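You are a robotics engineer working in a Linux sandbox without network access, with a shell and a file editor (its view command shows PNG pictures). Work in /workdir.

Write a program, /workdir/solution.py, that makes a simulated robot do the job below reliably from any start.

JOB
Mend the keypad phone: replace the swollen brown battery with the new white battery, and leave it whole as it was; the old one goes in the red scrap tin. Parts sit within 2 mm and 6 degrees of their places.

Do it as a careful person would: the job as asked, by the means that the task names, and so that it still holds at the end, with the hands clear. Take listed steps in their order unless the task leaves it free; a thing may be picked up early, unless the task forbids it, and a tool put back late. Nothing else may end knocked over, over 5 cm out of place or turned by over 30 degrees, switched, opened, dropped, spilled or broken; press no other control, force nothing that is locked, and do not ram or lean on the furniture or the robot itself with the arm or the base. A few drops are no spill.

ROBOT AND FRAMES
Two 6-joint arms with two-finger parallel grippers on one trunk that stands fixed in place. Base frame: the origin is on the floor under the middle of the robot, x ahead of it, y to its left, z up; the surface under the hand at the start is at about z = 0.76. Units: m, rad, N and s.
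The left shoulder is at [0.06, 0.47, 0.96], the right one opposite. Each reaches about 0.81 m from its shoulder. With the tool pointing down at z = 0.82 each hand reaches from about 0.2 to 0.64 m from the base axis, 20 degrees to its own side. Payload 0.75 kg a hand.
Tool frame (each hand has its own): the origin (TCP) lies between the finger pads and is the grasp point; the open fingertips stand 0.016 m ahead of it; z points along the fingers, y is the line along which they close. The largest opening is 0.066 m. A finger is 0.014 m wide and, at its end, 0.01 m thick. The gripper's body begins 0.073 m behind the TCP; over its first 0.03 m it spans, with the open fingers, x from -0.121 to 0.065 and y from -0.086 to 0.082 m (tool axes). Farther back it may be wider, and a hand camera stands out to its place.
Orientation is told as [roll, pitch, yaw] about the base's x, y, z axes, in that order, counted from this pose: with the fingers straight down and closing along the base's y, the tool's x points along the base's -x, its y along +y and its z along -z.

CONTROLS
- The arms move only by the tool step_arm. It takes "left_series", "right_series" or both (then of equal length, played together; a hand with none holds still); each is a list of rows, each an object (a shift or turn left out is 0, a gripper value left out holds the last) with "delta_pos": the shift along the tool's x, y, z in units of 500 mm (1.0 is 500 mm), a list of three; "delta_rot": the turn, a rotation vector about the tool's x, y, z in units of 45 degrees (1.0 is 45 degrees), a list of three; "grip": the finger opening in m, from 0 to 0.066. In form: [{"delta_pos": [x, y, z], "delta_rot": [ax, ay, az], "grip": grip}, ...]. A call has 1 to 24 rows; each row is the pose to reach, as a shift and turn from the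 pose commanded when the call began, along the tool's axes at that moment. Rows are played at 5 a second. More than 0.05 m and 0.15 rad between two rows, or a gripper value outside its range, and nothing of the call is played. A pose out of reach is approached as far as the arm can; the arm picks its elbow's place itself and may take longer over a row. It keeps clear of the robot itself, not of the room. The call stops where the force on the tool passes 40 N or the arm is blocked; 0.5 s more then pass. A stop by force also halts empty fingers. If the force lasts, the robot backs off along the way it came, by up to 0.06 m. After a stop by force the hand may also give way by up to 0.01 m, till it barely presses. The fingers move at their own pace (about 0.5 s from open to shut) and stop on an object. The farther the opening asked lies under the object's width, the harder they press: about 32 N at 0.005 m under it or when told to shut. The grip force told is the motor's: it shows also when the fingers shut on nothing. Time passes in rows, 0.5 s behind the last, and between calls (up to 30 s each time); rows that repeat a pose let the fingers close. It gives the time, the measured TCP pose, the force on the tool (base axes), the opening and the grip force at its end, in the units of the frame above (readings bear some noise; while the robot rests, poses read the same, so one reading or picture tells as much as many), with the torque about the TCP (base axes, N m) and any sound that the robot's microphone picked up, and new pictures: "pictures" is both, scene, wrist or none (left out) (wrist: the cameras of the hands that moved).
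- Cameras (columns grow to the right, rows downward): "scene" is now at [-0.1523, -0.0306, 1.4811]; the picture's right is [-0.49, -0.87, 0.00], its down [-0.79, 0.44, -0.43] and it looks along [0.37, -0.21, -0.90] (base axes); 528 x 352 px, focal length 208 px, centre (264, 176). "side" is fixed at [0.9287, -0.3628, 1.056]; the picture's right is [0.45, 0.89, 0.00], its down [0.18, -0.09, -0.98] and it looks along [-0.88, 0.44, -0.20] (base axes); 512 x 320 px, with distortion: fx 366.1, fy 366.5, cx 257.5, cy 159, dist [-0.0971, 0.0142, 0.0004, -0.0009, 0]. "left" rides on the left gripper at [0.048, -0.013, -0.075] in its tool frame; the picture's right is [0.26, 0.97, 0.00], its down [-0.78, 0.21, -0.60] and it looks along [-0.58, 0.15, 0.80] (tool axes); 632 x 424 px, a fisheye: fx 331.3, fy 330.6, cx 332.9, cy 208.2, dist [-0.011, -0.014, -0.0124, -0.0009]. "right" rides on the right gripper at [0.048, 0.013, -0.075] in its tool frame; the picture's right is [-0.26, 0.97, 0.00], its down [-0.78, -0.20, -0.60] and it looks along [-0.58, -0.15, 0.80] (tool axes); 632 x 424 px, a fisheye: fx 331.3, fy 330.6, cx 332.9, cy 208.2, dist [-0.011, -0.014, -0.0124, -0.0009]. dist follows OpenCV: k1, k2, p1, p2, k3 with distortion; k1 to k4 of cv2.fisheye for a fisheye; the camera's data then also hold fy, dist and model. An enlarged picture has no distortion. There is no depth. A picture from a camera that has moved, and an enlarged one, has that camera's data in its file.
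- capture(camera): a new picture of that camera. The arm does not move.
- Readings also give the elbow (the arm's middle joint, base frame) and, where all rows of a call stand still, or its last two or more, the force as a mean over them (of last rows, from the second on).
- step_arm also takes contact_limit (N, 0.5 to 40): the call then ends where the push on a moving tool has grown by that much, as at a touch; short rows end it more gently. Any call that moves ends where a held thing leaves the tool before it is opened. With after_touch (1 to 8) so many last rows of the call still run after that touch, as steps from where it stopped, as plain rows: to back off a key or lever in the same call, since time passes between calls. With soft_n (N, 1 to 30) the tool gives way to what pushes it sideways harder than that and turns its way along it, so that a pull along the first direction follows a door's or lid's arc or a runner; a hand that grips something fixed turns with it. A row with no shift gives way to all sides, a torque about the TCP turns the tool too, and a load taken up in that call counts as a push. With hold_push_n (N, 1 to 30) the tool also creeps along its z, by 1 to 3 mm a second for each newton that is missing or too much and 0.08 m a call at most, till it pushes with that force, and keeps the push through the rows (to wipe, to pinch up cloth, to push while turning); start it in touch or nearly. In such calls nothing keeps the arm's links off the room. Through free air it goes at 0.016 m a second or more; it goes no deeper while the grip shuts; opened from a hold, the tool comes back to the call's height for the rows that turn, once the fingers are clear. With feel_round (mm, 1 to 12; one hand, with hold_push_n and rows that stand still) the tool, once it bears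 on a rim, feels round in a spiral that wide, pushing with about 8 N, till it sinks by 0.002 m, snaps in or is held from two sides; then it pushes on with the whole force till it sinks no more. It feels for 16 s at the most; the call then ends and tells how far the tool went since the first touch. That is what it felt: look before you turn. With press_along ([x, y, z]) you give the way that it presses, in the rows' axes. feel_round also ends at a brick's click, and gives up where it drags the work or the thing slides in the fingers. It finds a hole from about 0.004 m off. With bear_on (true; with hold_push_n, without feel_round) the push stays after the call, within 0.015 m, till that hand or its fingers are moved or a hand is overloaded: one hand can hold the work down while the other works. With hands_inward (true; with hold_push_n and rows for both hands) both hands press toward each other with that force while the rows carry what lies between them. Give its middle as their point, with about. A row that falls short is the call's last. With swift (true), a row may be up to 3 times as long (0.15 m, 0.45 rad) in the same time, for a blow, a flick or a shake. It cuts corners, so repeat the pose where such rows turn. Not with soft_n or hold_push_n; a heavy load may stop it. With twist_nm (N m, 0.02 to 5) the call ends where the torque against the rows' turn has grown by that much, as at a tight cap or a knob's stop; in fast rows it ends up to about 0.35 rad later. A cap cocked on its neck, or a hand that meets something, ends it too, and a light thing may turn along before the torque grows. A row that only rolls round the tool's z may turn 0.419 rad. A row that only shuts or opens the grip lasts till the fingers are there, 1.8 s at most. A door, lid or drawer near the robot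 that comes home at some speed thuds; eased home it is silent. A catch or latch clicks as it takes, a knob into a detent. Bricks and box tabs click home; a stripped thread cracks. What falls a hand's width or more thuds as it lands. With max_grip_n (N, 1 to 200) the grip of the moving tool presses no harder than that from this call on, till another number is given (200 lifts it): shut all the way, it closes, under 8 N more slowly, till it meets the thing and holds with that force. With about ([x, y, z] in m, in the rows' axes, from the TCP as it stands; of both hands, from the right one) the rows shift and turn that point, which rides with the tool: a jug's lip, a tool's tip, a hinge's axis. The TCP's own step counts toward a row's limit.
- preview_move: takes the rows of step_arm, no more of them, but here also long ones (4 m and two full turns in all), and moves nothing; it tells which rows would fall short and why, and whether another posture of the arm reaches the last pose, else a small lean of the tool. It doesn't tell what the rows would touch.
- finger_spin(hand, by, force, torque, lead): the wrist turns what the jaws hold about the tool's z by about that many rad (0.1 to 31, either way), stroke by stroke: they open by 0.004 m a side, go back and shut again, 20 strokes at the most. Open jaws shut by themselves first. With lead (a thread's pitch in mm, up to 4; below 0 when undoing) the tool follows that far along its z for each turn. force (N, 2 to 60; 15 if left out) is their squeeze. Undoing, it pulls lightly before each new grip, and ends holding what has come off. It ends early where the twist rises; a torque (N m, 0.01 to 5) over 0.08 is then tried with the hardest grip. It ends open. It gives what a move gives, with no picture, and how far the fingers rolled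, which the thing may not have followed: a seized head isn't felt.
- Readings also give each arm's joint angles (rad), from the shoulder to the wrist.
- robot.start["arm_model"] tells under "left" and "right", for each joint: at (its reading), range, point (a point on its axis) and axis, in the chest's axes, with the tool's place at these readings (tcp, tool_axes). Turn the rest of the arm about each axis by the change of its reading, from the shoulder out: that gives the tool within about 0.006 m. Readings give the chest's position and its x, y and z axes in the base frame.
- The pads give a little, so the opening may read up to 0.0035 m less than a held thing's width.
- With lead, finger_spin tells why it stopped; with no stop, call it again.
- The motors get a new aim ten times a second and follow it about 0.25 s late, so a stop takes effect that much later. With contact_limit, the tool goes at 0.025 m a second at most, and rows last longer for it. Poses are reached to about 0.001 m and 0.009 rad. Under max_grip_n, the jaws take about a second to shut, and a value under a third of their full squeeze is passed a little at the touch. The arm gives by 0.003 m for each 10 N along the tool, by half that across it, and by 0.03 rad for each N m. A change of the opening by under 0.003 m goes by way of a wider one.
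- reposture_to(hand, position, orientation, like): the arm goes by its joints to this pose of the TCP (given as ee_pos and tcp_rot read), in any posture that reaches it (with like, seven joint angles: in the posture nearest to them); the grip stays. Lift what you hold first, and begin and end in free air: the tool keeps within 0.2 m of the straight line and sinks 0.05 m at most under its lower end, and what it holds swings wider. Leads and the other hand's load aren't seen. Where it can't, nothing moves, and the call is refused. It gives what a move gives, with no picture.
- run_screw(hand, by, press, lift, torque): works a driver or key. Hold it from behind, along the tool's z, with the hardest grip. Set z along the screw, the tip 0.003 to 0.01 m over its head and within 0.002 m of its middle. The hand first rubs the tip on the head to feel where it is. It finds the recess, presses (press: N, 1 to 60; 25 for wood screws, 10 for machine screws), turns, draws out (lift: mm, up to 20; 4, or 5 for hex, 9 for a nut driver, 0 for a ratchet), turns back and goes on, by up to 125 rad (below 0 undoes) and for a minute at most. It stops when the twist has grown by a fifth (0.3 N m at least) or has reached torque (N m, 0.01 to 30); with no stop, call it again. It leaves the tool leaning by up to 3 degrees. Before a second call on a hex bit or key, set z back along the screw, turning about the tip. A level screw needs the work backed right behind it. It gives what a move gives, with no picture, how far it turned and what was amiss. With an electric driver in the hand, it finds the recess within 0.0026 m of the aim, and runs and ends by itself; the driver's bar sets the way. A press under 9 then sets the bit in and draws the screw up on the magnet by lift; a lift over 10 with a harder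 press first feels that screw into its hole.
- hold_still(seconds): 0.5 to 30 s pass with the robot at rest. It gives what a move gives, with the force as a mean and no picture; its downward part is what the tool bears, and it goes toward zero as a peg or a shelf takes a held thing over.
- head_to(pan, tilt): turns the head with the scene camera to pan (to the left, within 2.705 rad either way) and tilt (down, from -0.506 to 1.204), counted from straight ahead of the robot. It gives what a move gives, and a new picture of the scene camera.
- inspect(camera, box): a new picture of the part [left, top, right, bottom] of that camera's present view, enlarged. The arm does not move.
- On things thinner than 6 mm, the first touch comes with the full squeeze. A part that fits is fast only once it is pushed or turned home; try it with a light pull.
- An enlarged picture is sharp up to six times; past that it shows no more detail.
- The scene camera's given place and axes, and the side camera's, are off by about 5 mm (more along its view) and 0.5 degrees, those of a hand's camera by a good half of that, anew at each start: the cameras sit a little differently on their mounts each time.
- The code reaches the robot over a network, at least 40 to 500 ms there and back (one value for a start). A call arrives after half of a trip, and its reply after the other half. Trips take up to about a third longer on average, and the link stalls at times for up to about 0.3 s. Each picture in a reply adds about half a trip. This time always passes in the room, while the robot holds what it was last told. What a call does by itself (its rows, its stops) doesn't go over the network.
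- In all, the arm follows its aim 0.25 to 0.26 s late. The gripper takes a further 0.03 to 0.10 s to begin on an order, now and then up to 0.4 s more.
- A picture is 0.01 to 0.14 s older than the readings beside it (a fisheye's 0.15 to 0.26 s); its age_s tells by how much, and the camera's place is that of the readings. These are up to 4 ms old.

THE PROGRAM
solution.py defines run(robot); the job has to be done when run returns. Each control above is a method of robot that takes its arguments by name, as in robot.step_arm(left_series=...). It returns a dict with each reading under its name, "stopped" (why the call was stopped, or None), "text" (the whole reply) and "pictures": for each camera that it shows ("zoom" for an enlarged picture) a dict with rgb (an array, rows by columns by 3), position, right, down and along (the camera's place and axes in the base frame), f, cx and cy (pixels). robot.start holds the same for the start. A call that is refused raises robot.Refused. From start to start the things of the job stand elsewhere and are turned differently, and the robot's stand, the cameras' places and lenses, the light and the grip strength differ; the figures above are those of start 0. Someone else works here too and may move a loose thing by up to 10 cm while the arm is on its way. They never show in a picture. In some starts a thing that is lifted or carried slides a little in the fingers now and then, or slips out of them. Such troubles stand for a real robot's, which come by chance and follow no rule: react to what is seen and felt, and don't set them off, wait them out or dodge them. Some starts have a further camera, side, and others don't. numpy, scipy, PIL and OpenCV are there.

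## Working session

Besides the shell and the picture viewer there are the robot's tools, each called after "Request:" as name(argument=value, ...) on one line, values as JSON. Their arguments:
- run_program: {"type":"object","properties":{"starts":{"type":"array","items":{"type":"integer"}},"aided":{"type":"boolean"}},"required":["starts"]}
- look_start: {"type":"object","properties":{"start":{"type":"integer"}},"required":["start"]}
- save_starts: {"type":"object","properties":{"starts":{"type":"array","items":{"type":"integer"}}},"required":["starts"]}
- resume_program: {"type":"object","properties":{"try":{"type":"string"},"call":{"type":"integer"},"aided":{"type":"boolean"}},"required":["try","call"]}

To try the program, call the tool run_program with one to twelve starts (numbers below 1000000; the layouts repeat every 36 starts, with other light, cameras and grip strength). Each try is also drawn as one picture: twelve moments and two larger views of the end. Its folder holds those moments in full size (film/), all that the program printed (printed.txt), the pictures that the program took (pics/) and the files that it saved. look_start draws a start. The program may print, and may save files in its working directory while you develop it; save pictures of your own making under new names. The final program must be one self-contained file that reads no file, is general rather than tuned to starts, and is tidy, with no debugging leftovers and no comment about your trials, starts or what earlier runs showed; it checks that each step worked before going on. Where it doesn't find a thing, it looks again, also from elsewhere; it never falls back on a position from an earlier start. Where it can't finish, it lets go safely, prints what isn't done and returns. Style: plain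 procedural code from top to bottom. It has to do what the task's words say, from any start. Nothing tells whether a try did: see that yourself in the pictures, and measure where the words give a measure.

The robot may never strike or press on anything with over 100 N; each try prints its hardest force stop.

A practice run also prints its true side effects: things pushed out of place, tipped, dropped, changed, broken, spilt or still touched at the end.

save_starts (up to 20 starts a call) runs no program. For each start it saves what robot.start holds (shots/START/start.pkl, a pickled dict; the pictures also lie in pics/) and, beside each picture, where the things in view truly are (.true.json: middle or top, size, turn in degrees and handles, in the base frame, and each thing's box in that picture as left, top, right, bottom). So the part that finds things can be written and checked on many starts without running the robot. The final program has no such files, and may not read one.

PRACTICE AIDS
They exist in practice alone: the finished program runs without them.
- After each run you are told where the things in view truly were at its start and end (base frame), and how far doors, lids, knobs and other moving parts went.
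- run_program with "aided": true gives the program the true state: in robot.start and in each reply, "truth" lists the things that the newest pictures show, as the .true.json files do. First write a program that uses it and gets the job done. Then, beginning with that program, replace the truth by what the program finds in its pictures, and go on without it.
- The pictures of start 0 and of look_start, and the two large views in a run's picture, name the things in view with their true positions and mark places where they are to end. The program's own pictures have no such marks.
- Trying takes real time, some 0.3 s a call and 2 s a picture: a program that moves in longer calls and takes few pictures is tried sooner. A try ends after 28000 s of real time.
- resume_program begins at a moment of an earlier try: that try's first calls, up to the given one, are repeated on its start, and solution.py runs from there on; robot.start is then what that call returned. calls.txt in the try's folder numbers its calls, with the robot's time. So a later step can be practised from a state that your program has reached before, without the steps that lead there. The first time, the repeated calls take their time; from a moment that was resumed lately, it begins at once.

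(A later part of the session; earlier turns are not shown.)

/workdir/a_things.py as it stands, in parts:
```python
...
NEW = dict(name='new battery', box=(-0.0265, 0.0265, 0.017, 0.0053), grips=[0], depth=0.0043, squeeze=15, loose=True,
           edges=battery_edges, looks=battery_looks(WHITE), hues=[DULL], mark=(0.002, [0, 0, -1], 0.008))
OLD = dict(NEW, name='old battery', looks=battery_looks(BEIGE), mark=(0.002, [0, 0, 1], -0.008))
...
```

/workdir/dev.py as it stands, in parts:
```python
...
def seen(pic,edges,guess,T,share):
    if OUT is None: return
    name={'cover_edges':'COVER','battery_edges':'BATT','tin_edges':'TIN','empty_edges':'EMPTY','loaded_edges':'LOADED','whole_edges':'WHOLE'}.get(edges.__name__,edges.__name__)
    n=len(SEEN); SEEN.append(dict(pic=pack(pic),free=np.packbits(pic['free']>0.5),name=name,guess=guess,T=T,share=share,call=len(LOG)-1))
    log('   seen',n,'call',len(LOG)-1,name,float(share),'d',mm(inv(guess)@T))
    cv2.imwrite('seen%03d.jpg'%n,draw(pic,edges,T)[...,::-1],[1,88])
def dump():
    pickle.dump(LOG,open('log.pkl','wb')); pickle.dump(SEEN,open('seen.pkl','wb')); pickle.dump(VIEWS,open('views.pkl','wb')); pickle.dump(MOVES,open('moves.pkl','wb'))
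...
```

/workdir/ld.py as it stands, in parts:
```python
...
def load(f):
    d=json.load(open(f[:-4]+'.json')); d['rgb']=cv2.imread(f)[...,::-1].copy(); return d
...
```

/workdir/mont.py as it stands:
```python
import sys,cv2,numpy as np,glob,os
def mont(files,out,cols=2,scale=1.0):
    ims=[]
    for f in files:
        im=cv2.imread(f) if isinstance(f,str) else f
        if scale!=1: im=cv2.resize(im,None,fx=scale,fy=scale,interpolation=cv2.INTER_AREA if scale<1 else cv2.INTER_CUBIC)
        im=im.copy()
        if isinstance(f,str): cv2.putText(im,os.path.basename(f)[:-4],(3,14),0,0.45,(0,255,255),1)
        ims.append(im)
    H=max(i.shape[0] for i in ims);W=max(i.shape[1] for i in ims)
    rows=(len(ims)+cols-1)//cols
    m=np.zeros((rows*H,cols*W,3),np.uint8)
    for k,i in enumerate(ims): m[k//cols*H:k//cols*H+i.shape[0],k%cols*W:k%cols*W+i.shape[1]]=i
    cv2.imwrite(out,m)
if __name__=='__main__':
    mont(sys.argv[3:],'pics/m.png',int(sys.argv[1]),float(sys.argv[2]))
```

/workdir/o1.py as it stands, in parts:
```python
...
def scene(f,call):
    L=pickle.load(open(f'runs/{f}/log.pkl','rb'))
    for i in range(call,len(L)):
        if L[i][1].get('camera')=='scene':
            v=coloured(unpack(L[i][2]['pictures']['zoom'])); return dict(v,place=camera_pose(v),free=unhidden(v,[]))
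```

View /workdir/pics/m.png

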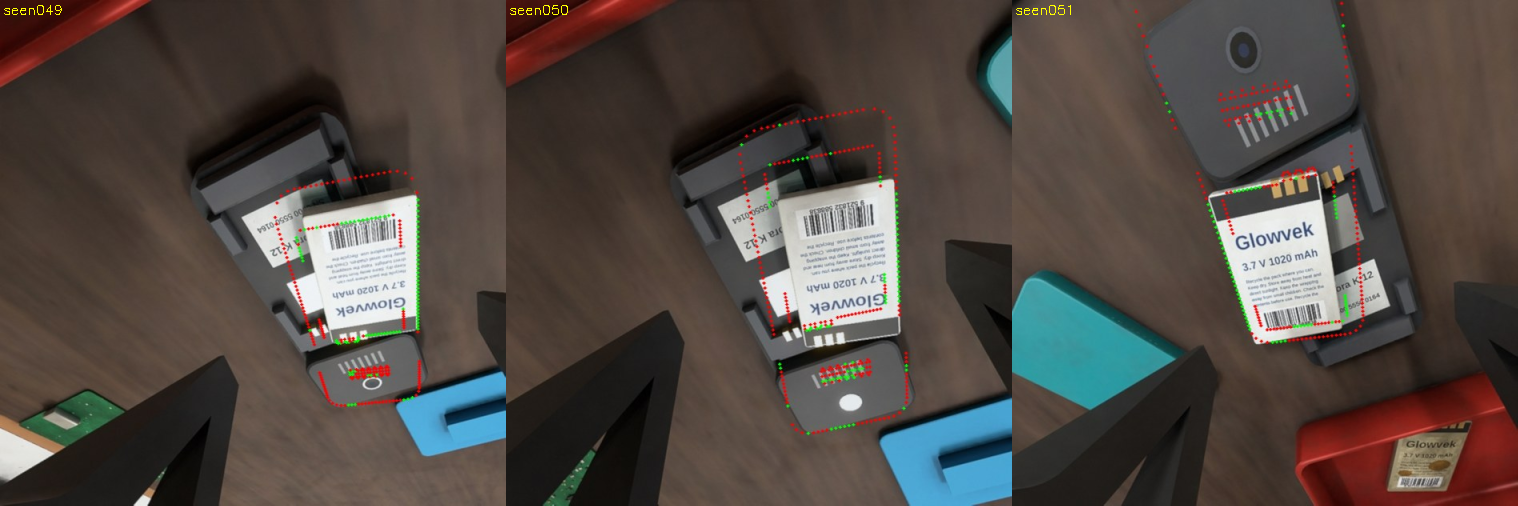

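```bash
cd /workdir && grep -n "scrap_old_battery call\|SETBACK" runs/046_start50/out.txt | head -8; awk '/scrap_old_battery call 79/,/scrap_old_battery call 116/' runs/046_start50/out.txt | cut -c1-160; echo ------; awk '/scrap_old_battery call 81/,/scrap_old_battery call 196/' runs/046_start59/out.txt | grep -v "spy TIN\|spy EMPTY\|spy WITH\|truth [bnt]" | cut -c1-160
```

```text
72:scrap_old_battery call 64
94:SETBACK practice drop
95:scrap_old_battery call 79
126:SETBACK the old battery is not where it was
127:scrap_old_battery call 98
158:SETBACK the old battery is not where it was
159:scrap_old_battery call 116
191:SETBACK the old battery is not where it was
scrap_old_battery call 79
      truth black keypad phone [0.444, -0.02, 0.768] -82.0 0
      truth new white battery [0.539, 0.12, 0.765] 105.0 5
      truth teal battery cover [0.369, -0.066, 0.764] -81.0 0
      truth swollen brown battery [0.452, -0.185, 0.778] -129.0 28
      truth red scrap tin [0.463, -0.217, 0.774] -39.0 0
   spy TIN 0.02 0.561 [ 479.36 -221.57  141.  ]
   spy TIN 0.28 0.56 [ 480.19 -221.54  141.  ]
   spy WITH_OLD 0.02 0.731 [452.96  -3.61 -80.62]
   spy EMPTY 0.02 0.834 [453.46  -2.14 -80.62]
   spy WITH_OLD 0.28 0.731 [452.64  -3.74 -81.  ]
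   spy EMPTY 0.28 0.836 [453.31  -1.61 -81.  ]
   spy OLD 0.02 0.337 [ 486.38 -180.12  131.64]
   spy OLD 0.28 passes over 0.654 [558.83 117.19 -72.  ]
   spy OLD 0.28 0.589 [ 482.72 -191.4  -141.  ]
      truth black keypad phone [0.444, -0.02, 0.768] -82.0 0
      truth new white battery [0.539, 0.12, 0.765] 105.0 5
      truth teal battery cover [0.369, -0.066, 0.764] -81.0 0
      truth swollen brown battery [0.452, -0.185, 0.778] -129.0 28
      truth red scrap tin [0.463, -0.217, 0.774] -39.0 0
   spy OLD 0.13 0.588 [ 480.88 -191.94 -141.36]
   spy OLD 0.28 0.588 [ 481.62 -191.82 -141.  ]
   spy OLD 0.13 passes over 0.232 [ 356.71  -88.23 -168.36]
   spy OLD 0.13 0.197 [354.39 -86.47 -81.36]
   spy OLD 0.28 passes over 0.654 [541.94  94.43 -72.  ]
   spy OLD 0.28 0.626 [ 208.9   -76.63 -171.  ]
   spy OLD 0.13 0.623 [ 433.18 -191.94 -144.36]
   spy OLD 0.28 0.622 [ 432.83 -191.95 -144.  ]
   plan old battery stop 3.202 right n-0.45 [ 290.  -135.   166.5] direct 3.05 right n-0.45
   spy OLD 0.035 0.497 [184.93 -85.73 174.  ]
   seen 21 call 98 BATT 0.38 d [-8.36 -0.97  6.67  2.31  0.1   1.34]
SETBACK the old battery is not where it was
scrap_old_battery call 98
      truth black keypad phone [0.444, -0.02, 0.768] -82.0 0
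      truth new white battery [0.539, 0.12, 0.765] 105.0 5
      truth teal battery cover [0.369, -0.066, 0.764] -81.0 0
      truth swollen brown battery [0.452, -0.185, 0.778] -129.0 28
      truth red scrap tin [0.463, -0.217, 0.774] -39.0 0
   spy TIN 0.02 0.561 [ 479.94 -221.48  141.  ]
   spy TIN 0.28 0.559 [ 479.41 -220.91  141.  ]
   spy WITH_OLD 0.02 0.733 [452.37  -3.55 -81.  ]
   spy EMPTY 0.02 0.838 [453.05  -1.42 -81.  ]
   spy WITH_OLD 0.28 0.732 [452.64  -3.74 -81.  ]
   spy EMPTY 0.28 0.837 [453.31  -1.61 -81.  ]
   spy OLD 0.02 passes over 0.235 [202.28 -99.85  90.  ]
   spy OLD 0.02 0.276 [204.   -73.19 -81.  ]
   spy OLD 0.28 passes over 0.653 [558.83 117.19 -72.  ]
   spy OLD 0.28 0.589 [ 482.72 -191.4  -141.  ]
      truth black keypad phone [0.444, -0.02, 0.768] -82.0 0
      truth new white battery [0.539, 0.12, 0.765] 105.0 5
      truth teal battery cover [0.369, -0.066, 0.764] -81.0 0
      truth swollen brown battery [0.452, -0.185, 0.778] -129.0 28
      truth red scrap tin [0.463, -0.217, 0.774] -39.0 0
   spy OLD 0.13 0.435 [ 259.82 -113.72  135.  ]
   spy OLD 0.28 0.344 [ 376.93 -277.67   42.  ]
   spy OLD 0.13 0.616 [220.54 -86.22 -81.  ]
   spy OLD 0.28 passes over 0.644 [541.88  94.45 -72.  ]
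   spy OLD 0.28 0.617 [ 208.88  -77.82 -174.  ]
   spy OLD 0.13 0.409 [ 201.53 -205.77   39.  ]
   spy OLD 0.28 0.618 [ 432.87 -192.01 -144.  ]
   plan old battery stop 1.417 right F-0.00@-16 [ 365. -180.  -99.] direct 2.76 right F-0.00
   spy OLD 0.035 0.471 [ 464.79 -177.93 -138.  ]
   seen 22 call 116 BATT 0.57 d [ 7.06 -4.68 13.1   1.95 -4.62  0.52]
SETBACK the old battery is not where it was
scrap_old_battery call 116
------
scrap_old_battery call 81
      truth swollen brown battery [0.381, -0.152, 0.776] 97.0 33
      truth red scrap tin [0.356, -0.224, 0.774] 7.0 0
   spy OLD 0.02 0.669 [ 384.48 -149.81  114.67]
   spy OLD 0.28 passes over 0.697 [ 310.48 -124.77 -168.  ]
   spy OLD 0.28 0.685 [ 383.2  -148.15  114.  ]
      truth swollen brown battery [0.381, -0.152, 0.776] 97.0 33
      truth red scrap tin [0.356, -0.224, 0.774] 7.0 0
   spy OLD 0.13 passes over 0.724 [ 307.96 -125.82 -167.33]
   spy OLD 0.13 0.685 [ 382.87 -147.6   111.67]
   spy OLD 0.28 passes over 0.724 [ 308.65 -125.82 -165.  ]
   spy OLD 0.28 0.681 [ 383.2  -148.09  111.  ]
   spy OLD 0.13 0.111 [324.12 -69.23  75.67]
   spy OLD 0.28 passes over 0.427 [543.67 238.7   -6.  ]
   spy OLD 0.28 0.614 [540.98 255.62 -90.  ]
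   spy OLD 0.13 passes over 0.71 [ 330.3  -148.13 -167.33]
   spy OLD 0.13 0.711 [ 404.03 -173.57  108.67]
   spy OLD 0.28 passes over 0.689 [ 331.43 -147.37 -168.  ]
   spy OLD 0.28 0.71 [ 404.34 -173.5   108.  ]
   plan old battery stop 3.607 right n-0.30 [275.   -75.   176.17] direct 2.70 right n-0.30
   spy OLD 0.035 0.36 [ 378.27 -149.3   -20.33]
   seen 23 call 99 BATT 0.57 d [ -13.12    3.51   -6.21    2.31   20.95 -154.3 ]
SETBACK the old battery is not where it was
scrap_old_battery call 99
      truth swollen brown battery [0.381, -0.152, 0.776] 97.0 33
      truth red scrap tin [0.356, -0.224, 0.774] 7.0 0
   spy OLD 0.02 0.619 [ 386.88 -155.73  -65.33]
   spy OLD 0.28 passes over 0.698 [ 310.48 -124.77 -168.  ]
   spy OLD 0.28 0.686 [ 383.2  -148.15  114.  ]
      truth swollen brown battery [0.381, -0.152, 0.776] 97.0 33
      truth red scrap tin [0.356, -0.224, 0.774] 7.0 0
   spy OLD 0.13 passes over 0.724 [ 308.   -125.6  -167.33]
   spy OLD 0.13 0.679 [ 382.71 -148.06  111.67]
   spy OLD 0.28 passes over 0.723 [ 307.69 -126.08 -165.  ]
   spy OLD 0.28 0.679 [ 383.2  -148.09  111.  ]
   spy OLD 0.13 0.112 [324.07 -68.66  75.67]
   spy OLD 0.28 passes over 0.439 [543.8 238.7  -6. ]
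   spy OLD 0.28 0.621 [540.21 255.44 -93.  ]
   spy OLD 0.13 0.719 [ 403.71 -172.63  108.67]
   spy OLD 0.28 passes over 0.687 [ 331.4  -147.33 -168.  ]
   spy OLD 0.28 0.712 [ 403.23 -172.79  108.  ]
   plan old battery stop 3.578 right n-0.30 [275.   -75.   176.17] direct 2.62 right n-0.30
   spy OLD 0.035 0.371 [ 377.23 -149.48 -116.33]
   seen 24 call 116 BATT 0.593 d [   2.06   -2.09    2.47   43.42   29.28 -158.54]
SETBACK the old battery is not where it was
scrap_old_battery call 116
      truth swollen brown battery [0.381, -0.152, 0.776] 97.0 33
      truth red scrap tin [0.356, -0.224, 0.774] 7.0 0
   spy OLD 0.02 0.622 [ 386.55 -154.77  -65.33]
   spy OLD 0.28 passes over 0.697 [ 310.48 -124.77 -168.  ]
   spy OLD 0.28 0.685 [ 383.2  -148.15  114.  ]
      truth swollen brown battery [0.381, -0.152, 0.776] 97.0 33
      truth red scrap tin [0.356, -0.224, 0.774] 7.0 0
   spy OLD 0.13 passes over 0.723 [ 307.9  -125.62 -167.33]
   spy OLD 0.13 0.678 [ 382.76 -148.04  111.67]
   spy OLD 0.28 passes over 0.722 [ 307.69 -126.08 -165.  ]
   spy OLD 0.28 0.679 [ 383.2  -148.09  111.  ]
   spy OLD 0.13 0.079 [366.44 -52.65 -26.33]
   spy OLD 0.28 passes over 0.471 [546.76 238.68  -6.  ]
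   spy OLD 0.28 0.62 [541.05 255.6  -90.  ]
   spy OLD 0.13 passes over 0.713 [ 330.39 -147.84 -170.33]
   spy OLD 0.13 0.715 [ 404.03 -173.57  108.67]
   spy OLD 0.28 passes over 0.697 [ 331.42 -147.3  -168.  ]
   spy OLD 0.28 0.713 [ 404.34 -173.46  108.  ]
   plan old battery stop 3.991 right F+0.30 [275.   -75.   176.17] direct 2.98 right F+0.30
   spy OLD 0.035 0.694 [ 377.35 -158.12   87.67]
   seen 25 call 133 BATT 0.589 d [  -3.27   -2.3    10.3   -49.73   -5.11 -163.14]
SETBACK the old battery is not where it was
scrap_old_battery call 133
      truth swollen brown battery [0.381, -0.152, 0.776] 97.0 33
      truth red scrap tin [0.356, -0.224, 0.774] 7.0 0
   spy OLD 0.02 0.62 [ 386.88 -155.73  -65.33]
   spy OLD 0.28 passes over 0.698 [ 310.48 -124.77 -168.  ]
   spy OLD 0.28 0.686 [ 383.2  -148.09  111.  ]
      truth swollen brown battery [0.381, -0.152, 0.776] 97.0 33
      truth red scrap tin [0.356, -0.224, 0.774] 7.0 0
   spy OLD 0.13 passes over 0.725 [ 308.   -125.6  -167.33]
   spy OLD 0.13 0.68 [ 382.71 -148.06  111.67]
   spy OLD 0.28 passes over 0.724 [ 307.69 -126.08 -165.  ]
   spy OLD 0.28 0.679 [ 383.2  -148.09  111.  ]
   spy OLD 0.13 0.115 [324.43 -70.41  78.67]
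   spy OLD 0.28 passes over 0.439 [543.68 237.69  -6.  ]
   spy OLD 0.28 0.614 [540.17 255.43 -93.  ]
   spy OLD 0.13 passes over 0.71 [ 330.   -147.42 -167.33]
   spy OLD 0.13 0.712 [ 404.03 -173.57  108.67]
   spy OLD 0.28 passes over 0.689 [ 331.42 -147.39 -168.  ]
   spy OLD 0.28 0.708 [ 404.35 -173.5   108.  ]
   plan old battery stop 4.127 right n+0.45@16 [275.   -75.    -3.83] direct 3.06 right n-0.00
   spy OLD 0.035 0.464 [ 388.43 -148.29    3.67]
   seen 26 call 150 BATT 0.634 d [ -14.44   11.18  -17.63   -4.91    7.25 -174.5 ]
SETBACK the old battery lies otherwise than it seemed
scrap_old_battery call 150
      truth swollen brown battery [0.381, -0.152, 0.776] 97.0 33
      truth red scrap tin [0.356, -0.224, 0.774] 7.0 0
   spy OLD 0.02 0.693 [ 383.17 -147.89  114.08]
   spy OLD 0.28 passes over 0.697 [ 310.48 -124.77 -168.  ]
   spy OLD 0.28 0.687 [ 383.2  -148.09  111.  ]
      truth swollen brown battery [0.381, -0.152, 0.776] 97.0 33
      truth red scrap tin [0.356, -0.224, 0.774] 7.0 0
   spy OLD 0.13 passes over 0.72 [ 308.1  -125.58 -164.92]
   spy OLD 0.13 0.68 [ 383.17 -147.89  114.08]
   spy OLD 0.28 passes over 0.722 [ 307.69 -126.08 -165.  ]
   spy OLD 0.28 0.679 [ 383.2  -148.09  111.  ]
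   spy OLD 0.13 0.13 [391.95  -6.77 168.08]
   spy OLD 0.28 passes over 0.426 [543.71 238.69  -6.  ]
   spy OLD 0.28 0.616 [541.06 256.61 -90.  ]
   spy OLD 0.13 passes over 0.711 [ 330.41 -147.16 -170.92]
   spy OLD 0.13 0.711 [ 404.3  -172.91  108.08]
   spy OLD 0.28 passes over 0.702 [ 331.44 -147.36 -168.  ]
   spy OLD 0.28 0.709 [ 404.34 -173.49  108.  ]
   plan old battery stop 3.927 right n+0.45@16 [275.   -75.    -4.42] direct 2.95 right F+0.30
   spy OLD 0.035 0.694 [ 375.68 -157.39   87.08]
   seen 27 call 167 BATT 0.543 d [ -0.6   -1.06  -7.62  16.23 -11.93   6.07]
SETBACK the old battery is not where it was
scrap_old_battery call 167
      truth swollen brown battery [0.381, -0.152, 0.776] 97.0 33
      truth red scrap tin [0.356, -0.224, 0.774] 7.0 0
   spy OLD 0.02 0.622 [ 386.63 -154.48  -62.92]
   spy OLD 0.28 passes over 0.696 [ 310.48 -124.77 -168.  ]
   spy OLD 0.28 0.686 [ 383.2  -148.09  111.  ]
      truth swollen brown battery [0.381, -0.152, 0.776] 97.0 33
      truth red scrap tin [0.356, -0.224, 0.774] 7.0 0
   spy OLD 0.13 passes over 0.714 [ 308.99 -124.89 -167.92]
   spy OLD 0.13 0.678 [ 383.6  -148.11  111.08]
   spy OLD 0.28 passes over 0.722 [ 307.69 -126.08 -165.  ]
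   spy OLD 0.28 0.679 [ 383.2  -148.09  111.  ]
   spy OLD 0.13 0.07 [363.9  -51.75 -32.92]
   spy OLD 0.28 passes over 0.454 [543.75 238.73  -6.  ]
   spy OLD 0.28 0.617 [539.12 255.62 -90.  ]
   spy OLD 0.13 0.71 [ 404.3  -172.91  108.08]
   spy OLD 0.28 passes over 0.688 [ 331.48 -147.39 -168.  ]
   spy OLD 0.28 0.705 [ 404.35 -173.5   108.  ]
   plan old battery stop 4.023 right n+0.45@16 [275.   -75.    -4.42] direct 3.12 right F-0.00
   spy OLD 0.035 0.678 [ 382.66 -160.05   93.08]
   seen 28 call 184 BATT 0.807 d [ 4.94 -1.39  8.33 -1.03 37.27  3.51]
   seen 29 call 186 BATT 0.384 d [ 0.8  -2.82 -2.61 -0.43  0.02 -1.34]
   seen 30 call 186 BATT 0.931 d [-3.86 -5.19  8.54 -2.53 -0.97 -1.55]
   close right 0.028 [-3.36 -4.24 -9.15 -1.8   3.   -0.25]
   seen 31 call 188 BATT 0.906 d [ 0.73  0.17  0.11 -0.04 -0.18  0.18]
   close right 0.014 [-0.51 -2.51 -3.67 -0.69  0.18 -0.18]
   seen 32 call 190 BATT 0.928 d [ 0.11 -0.26  0.03 -0.02  0.01 -0.01]
   close right 0 [-0.04 -0.05 -1.46 -0.2  -0.09 -0.04]
   seen 33 call 192 BATT 0.949 d [ 0.67  0.54 -0.35  0.01  0.07  0.16]
   close right (0.016, 0) [ 0.17 -0.78 -0.06  0.08 -0.15  0.09]
   seen 34 call 195 BATT 0.804 d [ 0.65 -0.01  0.69 -0.51  1.14  0.17]
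   seen 35 call 195 BATT 0.785 d [ 0.66 -0.02  0.74 -0.63  1.26  0.2 ]
   call 196 step_arm stopped in row 9 (right hand): the held thing left the tool; the commanded pose is now the measured one
SETBACK the right arm stopped short: stopped in row 9 (right hand): the held thing left the tool; the commanded pose is now the measured one
scrap_old_battery call 196
```

```bash
cd /workdir && cat o1.py dev.py e32.py; ls runs | tail -30
```

```text
exec(open('p1.py').read().split("if __name__")[0])
import glob
load(0)
def records(f,names=None):
    for i,s in enumerate(pickle.load(open(f'runs/{f}/seen.pkl','rb'))):
        if names and s['name'] not in names: continue
        p=unpack(s['pic']); p=coloured(p); h,w=p['rgb'].shape[:2]
        p['free']=np.unpackbits(s['free'])[:h*w].reshape(h,w).astype(np.float32)
        yield i,p,s
def scene(f,call):
    L=pickle.load(open(f'runs/{f}/log.pkl','rb'))
    for i in range(call,len(L)):
        if L[i][1].get('camera')=='scene':
            v=coloured(unpack(L[i][2]['pictures']['zoom'])); return dict(v,place=camera_pose(v),free=unhidden(v,[]))


import pickle, atexit
np.set_printoptions(suppress=True, linewidth=200, precision=2)
LOG=[]; SEEN=[]; VIEWS=[]; MOVES=[]
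OUT=open('out.txt','a') if 'NOOUT' not in globals() else None
def log(*a): print(*[round(float(v),3) if isinstance(v,(float,np.floating)) else v for v in a],file=OUT,flush=True)
def pack(pic): return dict({k:v for k,v in pic.items() if k not in('colours','free','rgb')},png=cv2.imencode('.png',pic['rgb'])[1])
def unpack(pic): return dict(pic,rgb=cv2.imdecode(pic['png'],1))
class Rec:
    def __init__(s,robot): s.r=robot; s.start=robot.start; s.Refused=robot.Refused; LOG.append(('start',{},robot.start,{})); s.truth={t['name']:t for t in robot.start.get('truth',[])}
    def __getattr__(s,n):
        f=getattr(s.r,n)
        def g(**k):
            c={h:{a:(b['name'] if a=='load' and b else b) for a,b in v.items()} for h,v in HANDS.items()}
            o=f(**k); LOG.append((n,k,dict(o,pictures={a:pack(b) for a,b in o.get('pictures',{}).items() if k.get('camera')=='scene' or n=='head_to'}),c))
            s.truth.update({t['name']:t for t in o.get('truth',[])})
            x=extra(o)
            if x and n not in('inspect','capture','head_to'): log('   call',len(LOG)-1,n,x[:250])
            if k.get('camera')=='scene':
                for t in o.get('truth',[]):
                    if t['name'] in('black keypad phone','teal battery cover','new white battery','swollen brown battery','red scrap tin'): log('      truth',t['name'],t['centre'],(t['yaw']+270)%360-180,t['tilt'])
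            return o
        return g
KEEP=('clock','left_','right_','chest','head pan','left joints allow','right joints allow')
def extra(r): return ' | '.join(l for l in r['text'].split('\n') if not l.startswith(KEEP))
def true_frame(robot,name,z):
    t=robot.truth[name]; return frame([*t['centre'][:2],z],turn([0,0,np.radians(t['yaw']+90)]))
def mm(T): return np.r_[T[:3,3]*1000,np.degrees(turn_of(T[:3,:3]))]
def tip_in(hand,T): return mm(inv(T)@hand['pose']@frame(TIP,DOWN))
def draw(pic,edges,T,k=1,im=None):
    if im is None: im=cv2.resize(pic['rgb'],None,fx=k,fy=k,interpolation=cv2.INTER_CUBIC)
    L=inv(pic['place'])@T; E=edges(inv(L)[:3,3]); u=pixels(pic,apply(L,E[:,:3])); uv=(u+0.5)*k-0.5
    f,n,s=edge_steps(pic,L,E,2); ok=(np.abs(((u-f)*n).sum(1))<1)&(s>0.024); fr=sample(pic['free'],u[None])[0]>0.99
    for p,o,v in zip(uv,ok,fr):
        if np.abs(p).max()<5000: cv2.circle(im,(int(round(p[0]*16)),int(round(p[1]*16))),22,((0,255,0) if o else (255,0,0)) if v else (0,0,255),-1,cv2.LINE_AA,4)
    return im
def model_name(thing): return next((k for k in('COVER','NEW','OLD','TIN','EMPTY','WITH_OLD','WITH_NEW','WHOLE') if globals()[k] is thing),'other')
def seen(pic,edges,guess,T,share):
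    if OUT is None: return
    name={'cover_edges':'COVER','battery_edges':'BATT','tin_edges':'TIN','empty_edges':'EMPTY','loaded_edges':'LOADED','whole_edges':'WHOLE'}.get(edges.__name__,edges.__name__)
    n=len(SEEN); SEEN.append(dict(pic=pack(pic),free=np.packbits(pic['free']>0.5),name=name,guess=guess,T=T,share=share,call=len(LOG)-1))
    log('   seen',n,'call',len(LOG)-1,name,float(share),'d',mm(inv(guess)@T))
    cv2.imwrite('seen%03d.jpg'%n,draw(pic,edges,T)[...,::-1],[1,88])
def dump():
    pickle.dump(LOG,open('log.pkl','wb')); pickle.dump(SEEN,open('seen.pkl','wb')); pickle.dump(VIEWS,open('views.pkl','wb')); pickle.dump(MOVES,open('moves.pkl','wb'))
def hd(hold):
    R=hold[:3,:3]@DOWN; f=R[1,1]<0; x=apply(hold,TIP[None])[0,0]; return '%s%+.2f'%('E' if abs(R[1,1])<0.5 else 'F' if f else 'n',np.arcsin(-R[2,0]))+('' if abs(x)<1e-4 else '@%.0f'%(1000*x))
if 'run' in globals():
    job=run
    def run(robot):
        try: job(Rec(robot))
        finally: dump()
# practice only: lets go of the load somewhere on the way, to exercise the recovery
true_carry=carry; DROPS=[]; RNG=[]
def carry(robot,hand,goal):
    if not RNG: RNG.append(np.random.default_rng(int(np.sum(robot.start['pictures']['scene']['rgb'][::7,::7]))))
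    rng=RNG[0]
    if len(DROPS)>=3 or rng.random()>(0.2 if hand['load']['name']=='phone' else 0.5): return true_carry(robot,hand,goal)
    global move
    true_move=move; u=rng.uniform(0.05,1)
    def part(robot,hand,goals,step):
        true_move(robot,hand,[goals[0],between(goals[0],goals[1],u)],step)
    move=part
    try: true_carry(robot,hand,goal)
    finally: move=true_move
    DROPS.append(u); log('letgo',hand['load']['name'],u)
    set_grip(robot,hand,span(hand['load'],hand['hold'])+0.008)
    raise Setback('practice drop')
039_start13
040_start13
041_start38
041_start39
041_start41
041_start43
041_start44
041_start45
041_start46
041_start48
041_start51
041_start52
041_start53
041_start55
042_start48
043_start48
044_start48
045_start52
046_start50
046_start54
046_start56
046_start58
046_start59
046_start60
046_start61
046_start62
046_start64
046_start65
046_start67
046_start68
```

```bash
cd /workdir && export OMP_NUM_THREADS=1 && cat p1.py | head -40; cat > q2.py <<'E'
exec(open('o1.py').read())
for r,c in (('046_start50',79),('046_start59',81)):
    v=scene(r,c); cv2.imwrite(f'pics/sc_{r}.png',v['rgb'][...,::-1]); print(v['rgb'].shape)
E
python3 q2.py; python3 mont.py 2 1.0 pics/sc_046_start50.png pics/sc_046_start59.png runs/046_start50/seen021.jpg runs/046_start50/seen022.jpg runs/046_start59/seen023.jpg runs/046_start59/seen024.jpg
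```

```text
NOOUT=1
exec(''.join(open(f).read() for f in('a_arm.py','a_things.py','a_see.py','a_find.py','a_plan.py','dev.py')))
import json,time,sys
class Rb: pass
START=pickle.load(open('runs/021_start0/log.pkl','rb'))[0][2]
def load(s):
    rb=Rb(); rb.start=START; set_up(rb)
    rb.truth={}
    for c in('scene','left','right'):
        rb.truth.update({t['name']:t for t in json.load(open(f'shots/{s}/pics/000_{c}.true.json'))['things']})
    PLACES['tin']=true_frame(rb,'red scrap tin',0.788)
    return rb,true_frame(rb,'teal battery cover',0.776),true_frame(rb,'new white battery',0.7653)
def hd(hold):
    R=hold[:3,:3]@DOWN; f=R[1,1]<0; return '%s%+.2f'%('F' if f else 'n',np.arcsin(-R[2,0]))
if __name__=='__main__':
  for s in range(36):
    rb,P,N=load(s); t0=time.time(); b=plan_opening(P)
    if b[0]>=UNFIT: o='NONE'
    else:
        c,w,hold,h,T=b; z=-T[:3,2]
        A=np.vstack([arm_balls(w,raised(P@hold,e),0.06) for e in(0,.025,HOVER)])
        o='%.2f %-5s %s q2 %.2f | az %4.0f lean %2.0f q2 %.2f clr %2.0f'%(c,w['name'],hd(hold),joints_for(w,P@hold)[2],np.degrees(np.arctan2(z[1],z[0])),np.degrees(np.arccos(z[2])),joints_for(h,P@T)[2],1000*clearance(A,arm_balls(h,P@T,0)))
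    W=ways_to_hold(NEW,P@BAY); d=[(c+hold_strain(h,NEW,N@hold),h['name'],hd(hold)) for c,h,hold in W]
    tins=[PLACES['tin']@level([x,0,-0.018],y) for x in(-.015,0,.015) for y in np.radians(np.arange(0,360,30))]
    e=[(c+0.5*min(hold_strain(h,NEW,G@hold) for G in tins),h['name'],hd(hold)) for c,h,hold in W[:8]]
    print('%2d'%s,o,'|| bay %.2f %s %s'%(W[0][0],W[0][1]['name'][0],hd(W[0][2])),'| new %.2f %.1s %s'%min(d),'| tin %.2f %.1s %s'%min(e),'%.1fs'%(time.time()-t0))
(352, 528, 3)
(352, 528, 3)
```

View /workdir/pics/m.png

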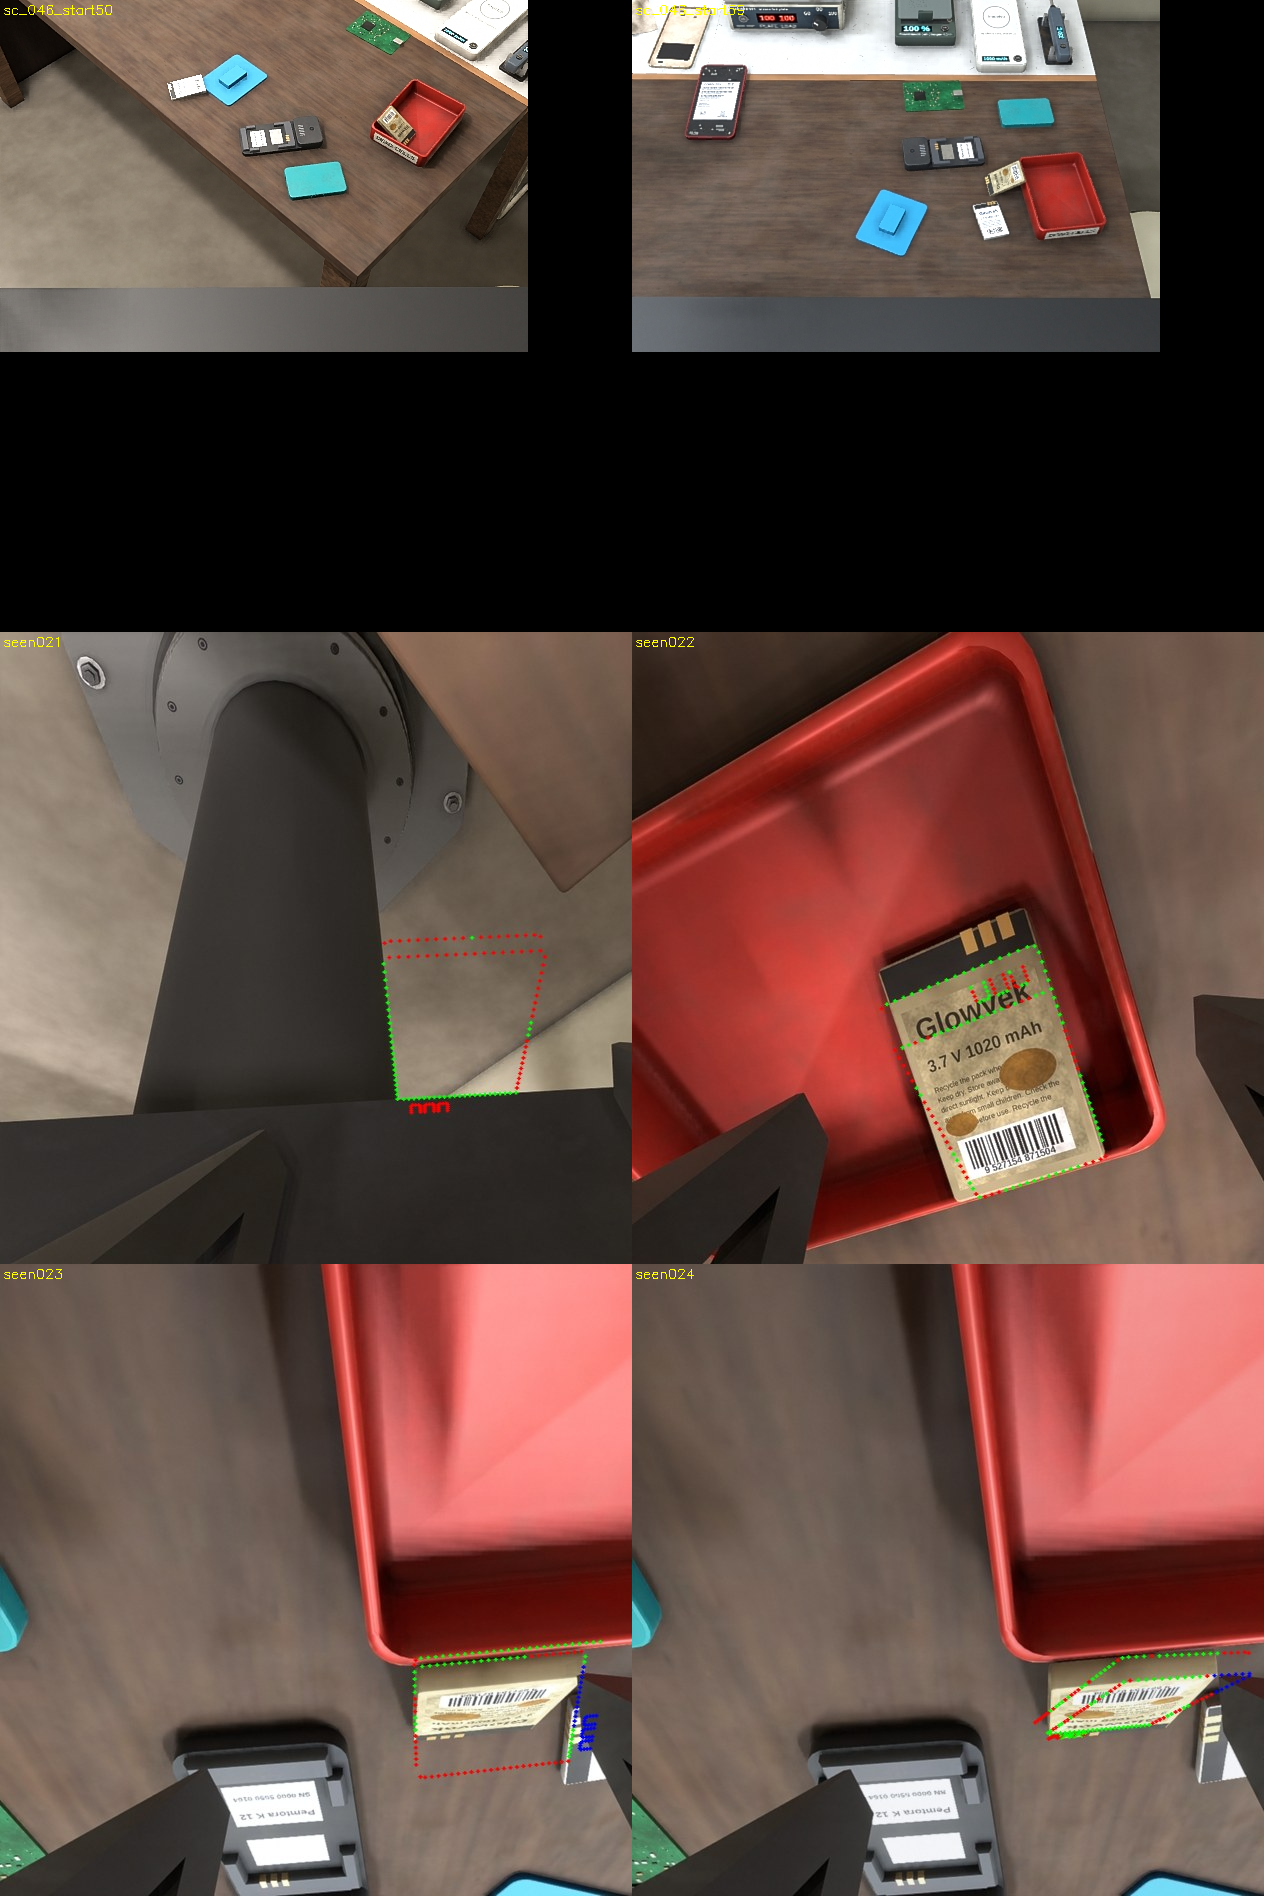

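```bash
cd /workdir && export OMP_NUM_THREADS=1 && cat > q3.py <<'E'
exec(open('o1.py').read())
import re,os
cases=[]
for d in sorted(glob.glob('runs/0[34]*_start*')):
    r=d[5:]
    if int(r[:3])<35 or not os.path.exists(d+'/seen.pkl'): continue
    L=open(d+'/out.txt').read().split('\n'); tilt={}; want={}
    for i,l in enumerate(L):
        m=re.match(r'\s+truth (new white|swollen brown) battery (\[.*\]) (\S+) (\d+)',l)
        if m: tilt['NEW' if m[1][0]=='n' else 'OLD']=int(m[4])
        m=re.match(r'\s+seen (\d+) call \d+ BATT (\S+)',l)
        if m:
            p=re.match(r'\s+spy (OLD|NEW|other) 0.035',L[i-1])
            if p:
                k=p[1] if p[1]!='other' else ('OLD' if 'scrap' in [x for x in L[:i] if ' call ' in x and not x.startswith(' ')][-1] else 'NEW')
                want[int(m[1])]=(k,tilt.get(k,-1),float(m[2]))
    if not want: continue
    S=pickle.load(open(d+'/seen.pkl','rb'))
    for i,(k,t,sh) in want.items():
        if i<len(S): cases.append((r,i,k,t,sh,S[i]))
pickle.dump(cases,open('rough.pkl','wb'))
print(len(cases))
for c in cases:
    if c[3]>10 or c[4]<0.8: print(c[:5])
E
python3 q3.py; grep -c "the phone is not where\|the cover is not where" runs/0[34]*/out.txt | grep -v ":0"
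```

```text
16
('046_start50', 21, 'OLD', 28, 0.38)
('046_start50', 22, 'OLD', 28, 0.57)
('046_start50', 23, 'OLD', 28, 0.57)
('046_start50', 24, 'OLD', 28, 0.531)
('046_start50', 25, 'OLD', 28, 0.902)
('046_start50', 30, 'OLD', 0, 0.35)
('046_start50', 31, 'OLD', 0, 0.307)
('046_start50', 32, 'OLD', 0, 0.255)
('046_start50', 33, 'OLD', 0, 0.425)
('046_start50', 34, 'OLD', 0, 0.245)
('046_start50', 35, 'OLD', 0, 0.218)
('046_start50', 36, 'OLD', 0, 0.372)
('046_start50', 37, 'OLD', 0, 0.295)
('046_start50', 38, 'OLD', 0, 0.0)
('046_start50', 39, 'OLD', 0, 0.358)
runs/031_start0/out.txt:4
runs/031_start1/out.txt:5
runs/031_start18/out.txt:10
runs/031_start5/out.txt:1
runs/032_start0/out.txt:1
runs/035_start9/out.txt:2
runs/036_start17/out.txt:15
runs/037_start13/out.txt:1
runs/037_start27/out.txt:1
runs/038_start49/out.txt:1
runs/038_start66/out.txt:1
runs/039_start13/out.txt:1
runs/041_start45/out.txt:1
runs/041_start52/out.txt:1
runs/046_start65/out.txt:15
```

```bash
cd /workdir && ls -la runs/04[16]*/seen.pkl runs/03[5-9]*/seen.pkl 2>/dev/null | awk '{print $5,$9}'; ls runs/046_start59 | grep -v seen0; awk '/scrap_old_battery call 150/,/scrap_old_battery call 209/' runs/046_start50/out.txt | grep -v "spy TIN\|spy EMPTY\|spy WITH\|truth [bnt]" | cut -c1-160; df -h /workdir | tail -1
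```

```text
40128099 runs/035_start10/seen.pkl
35890446 runs/035_start11/seen.pkl
32270879 runs/035_start15/seen.pkl
32467531 runs/035_start7/seen.pkl
40058300 runs/035_start8/seen.pkl
8914575 runs/036_start17/seen.pkl
39145499 runs/036_start21/seen.pkl
32104703 runs/036_start22/seen.pkl
40019498 runs/036_start26/seen.pkl
40446695 runs/036_start29/seen.pkl
40515613 runs/037_start31/seen.pkl
29878534 runs/037_start32/seen.pkl
35047232 runs/038_start36/seen.pkl
38524748 runs/038_start37/seen.pkl
38328293 runs/038_start42/seen.pkl
36697382 runs/038_start54/seen.pkl
38618861 runs/038_start57/seen.pkl
31795745 runs/039_start13/seen.pkl
39157385 runs/041_start46/seen.pkl
19865823 runs/046_start50/seen.pkl
30238348 runs/046_start65/seen.pkl
calls.txt
film.png
log.pkl
moves.pkl
out.txt
printed.txt
seen100.jpg
seen101.jpg
seen102.jpg
seen103.jpg
seen104.jpg
seen105.jpg
seen106.jpg
seen107.jpg
seen108.jpg
seen109.jpg
seen110.jpg
seen111.jpg
seen112.jpg
seen113.jpg
seen114.jpg
seen115.jpg
seen116.jpg
seen117.jpg
seen118.jpg
seen119.jpg
seen120.jpg
seen121.jpg
solution.py
views.pkl
scrap_old_battery call 150
      truth swollen brown battery [0.452, -0.185, 0.778] -129.0 28
      truth red scrap tin [0.463, -0.217, 0.774] -39.0 0
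   spy OLD 0.02 passes over 0.33 [ 432.78 -217.4   -42.  ]
   spy OLD 0.02 0.267 [ 452.71 -184.01  -93.  ]
   spy OLD 0.28 passes over 0.652 [558.83 117.19 -72.  ]
   spy OLD 0.28 0.588 [ 482.72 -191.4  -141.  ]
      truth swollen brown battery [0.452, -0.185, 0.778] -129.0 28
      truth red scrap tin [0.463, -0.217, 0.774] -39.0 0
   spy OLD 0.13 0.59 [ 481.01 -191.92 -144.  ]
   spy OLD 0.28 0.585 [ 480.73 -191.99 -144.  ]
   spy OLD 0.13 passes over 0.231 [ 357.14  -87.25 -168.  ]
   spy OLD 0.13 0.19 [351.7  -84.68 -93.  ]
   spy OLD 0.28 passes over 0.641 [541.85  94.45 -72.  ]
   spy OLD 0.28 0.618 [ 209.94  -79.9  -171.  ]
   spy OLD 0.13 0.624 [ 431.97 -190.77 -144.  ]
   spy OLD 0.28 0.624 [ 433.05 -190.55 -144.  ]
   plan old battery stop 1.685 right F+0.30@-16 [ 365. -180.  -99.] direct 2.90 right F-0.00
   spy OLD 0.035 0.375 [ 458.29 -181.06 -144.  ]
   seen 25 call 167 BATT 0.902 d [ 8.59 -3.46 14.43 -3.73 28.16  8.24]
   seen 26 call 169 BATT 0.9 d [-0.78  3.25  2.31 -0.44  0.49 -1.74]
   close right 0.028 [-2.04  2.17 -2.32 -1.32 -0.42  1.07]
   seen 27 call 171 BATT 0.908 d [-0.03  0.17 -0.33 -0.39  0.32 -0.04]
   close right 0.014 [-1.58 -0.68 -1.62 -0.73  0.27  0.15]
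   seen 28 call 173 BATT 0.458 d [ 1.05 -0.34  0.04  0.22  0.03 -0.96]
   seen 29 call 173 BATT 0.506 d [ 0.66 -0.4   5.66  0.26  8.3  -0.98]
SETBACK the old battery is not where it was
scrap_old_battery call 173
      truth swollen brown battery [0.452, -0.185, 0.767] -130.0 0
      truth red scrap tin [0.465, -0.215, 0.774] -40.0 0
   spy OLD 0.02 0.542 [ 473.24 -193.2  -129.12]
   spy OLD 0.28 passes over 0.653 [558.83 117.19 -72.  ]
   spy OLD 0.28 passes over 0.487 [456.09  -1.43 -84.  ]
      truth swollen brown battery [0.452, -0.185, 0.767] -130.0 0
      truth red scrap tin [0.465, -0.215, 0.774] -40.0 0
   spy OLD 0.13 0.546 [ 472.42 -193.47 -129.12]
   spy OLD 0.28 0.549 [ 472.32 -193.08 -129.  ]
   spy OLD 0.13 passes over 0.225 [ 357.78  -91.52 -168.12]
   spy OLD 0.13 0.182 [353.79 -92.4  -87.12]
   spy OLD 0.28 passes over 0.644 [541.56  95.39 -72.  ]
   spy OLD 0.28 0.625 [ 208.69  -78.07 -174.  ]
   spy OLD 0.13 0.536 [ 427.19 -190.31 -135.12]
   spy OLD 0.28 passes over 0.461 [439.61 -22.79   6.  ]
   spy OLD 0.28 passes over 0.454 [434.77 -56.63 -96.  ]
   plan old battery stop 3.51 right n-0.30@-16 [ 305. -120.  141.] direct 3.38 right n-0.30
   spy OLD 0.035 0.495 [184.76 -88.61 174.  ]
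   seen 30 call 191 BATT 0.35 d [-0.35 -0.05 -1.4   1.37 -2.56  0.26]
SETBACK the old battery is not where it was
scrap_old_battery call 191
      truth swollen brown battery [0.452, -0.185, 0.767] -130.0 0
      truth red scrap tin [0.465, -0.215, 0.774] -40.0 0
   spy OLD 0.02 passes over 0.235 [202.25 -98.94  90.  ]
   spy OLD 0.02 0.289 [205.04 -74.05 -84.  ]
   spy OLD 0.28 passes over 0.653 [558.83 117.19 -72.  ]
   spy OLD 0.28 passes over 0.486 [456.09  -1.43 -84.  ]
      truth swollen brown battery [0.452, -0.185, 0.767] -130.0 0
      truth red scrap tin [0.465, -0.215, 0.774] -40.0 0
   spy OLD 0.13 0.432 [ 259.5  -114.01  135.  ]
   spy OLD 0.28 0.434 [ 259.49 -113.84  135.  ]
   spy OLD 0.13 0.616 [219.61 -86.31 -84.  ]
   spy OLD 0.28 passes over 0.657 [541.86  94.45 -72.  ]
   spy OLD 0.28 0.617 [ 209.78  -78.92 -171.  ]
   spy OLD 0.13 0.41 [ 202.34 -207.22   39.  ]
   spy OLD 0.28 passes over 0.455 [441.51 -21.57   6.  ]
   spy OLD 0.28 passes over 0.46 [436.33 -59.61 -90.  ]
   plan old battery stop 4.001 right F+0.45 [ 290.  -120.  -103.5] direct 3.51 right F+0.45
   spy OLD 0.035 passes over 0.362 [237.72 -48.65 108.  ]
   spy OLD 0.035 0.363 [214.88 -59.9  156.  ]
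   seen 31 call 209 BATT 0.307 d [ 2.61 -6.6  16.34 -6.85 -8.81 11.42]
SETBACK the old battery is not where it was
scrap_old_battery call 209
/dev/vda        252G  4.3G   77G   6% /
```

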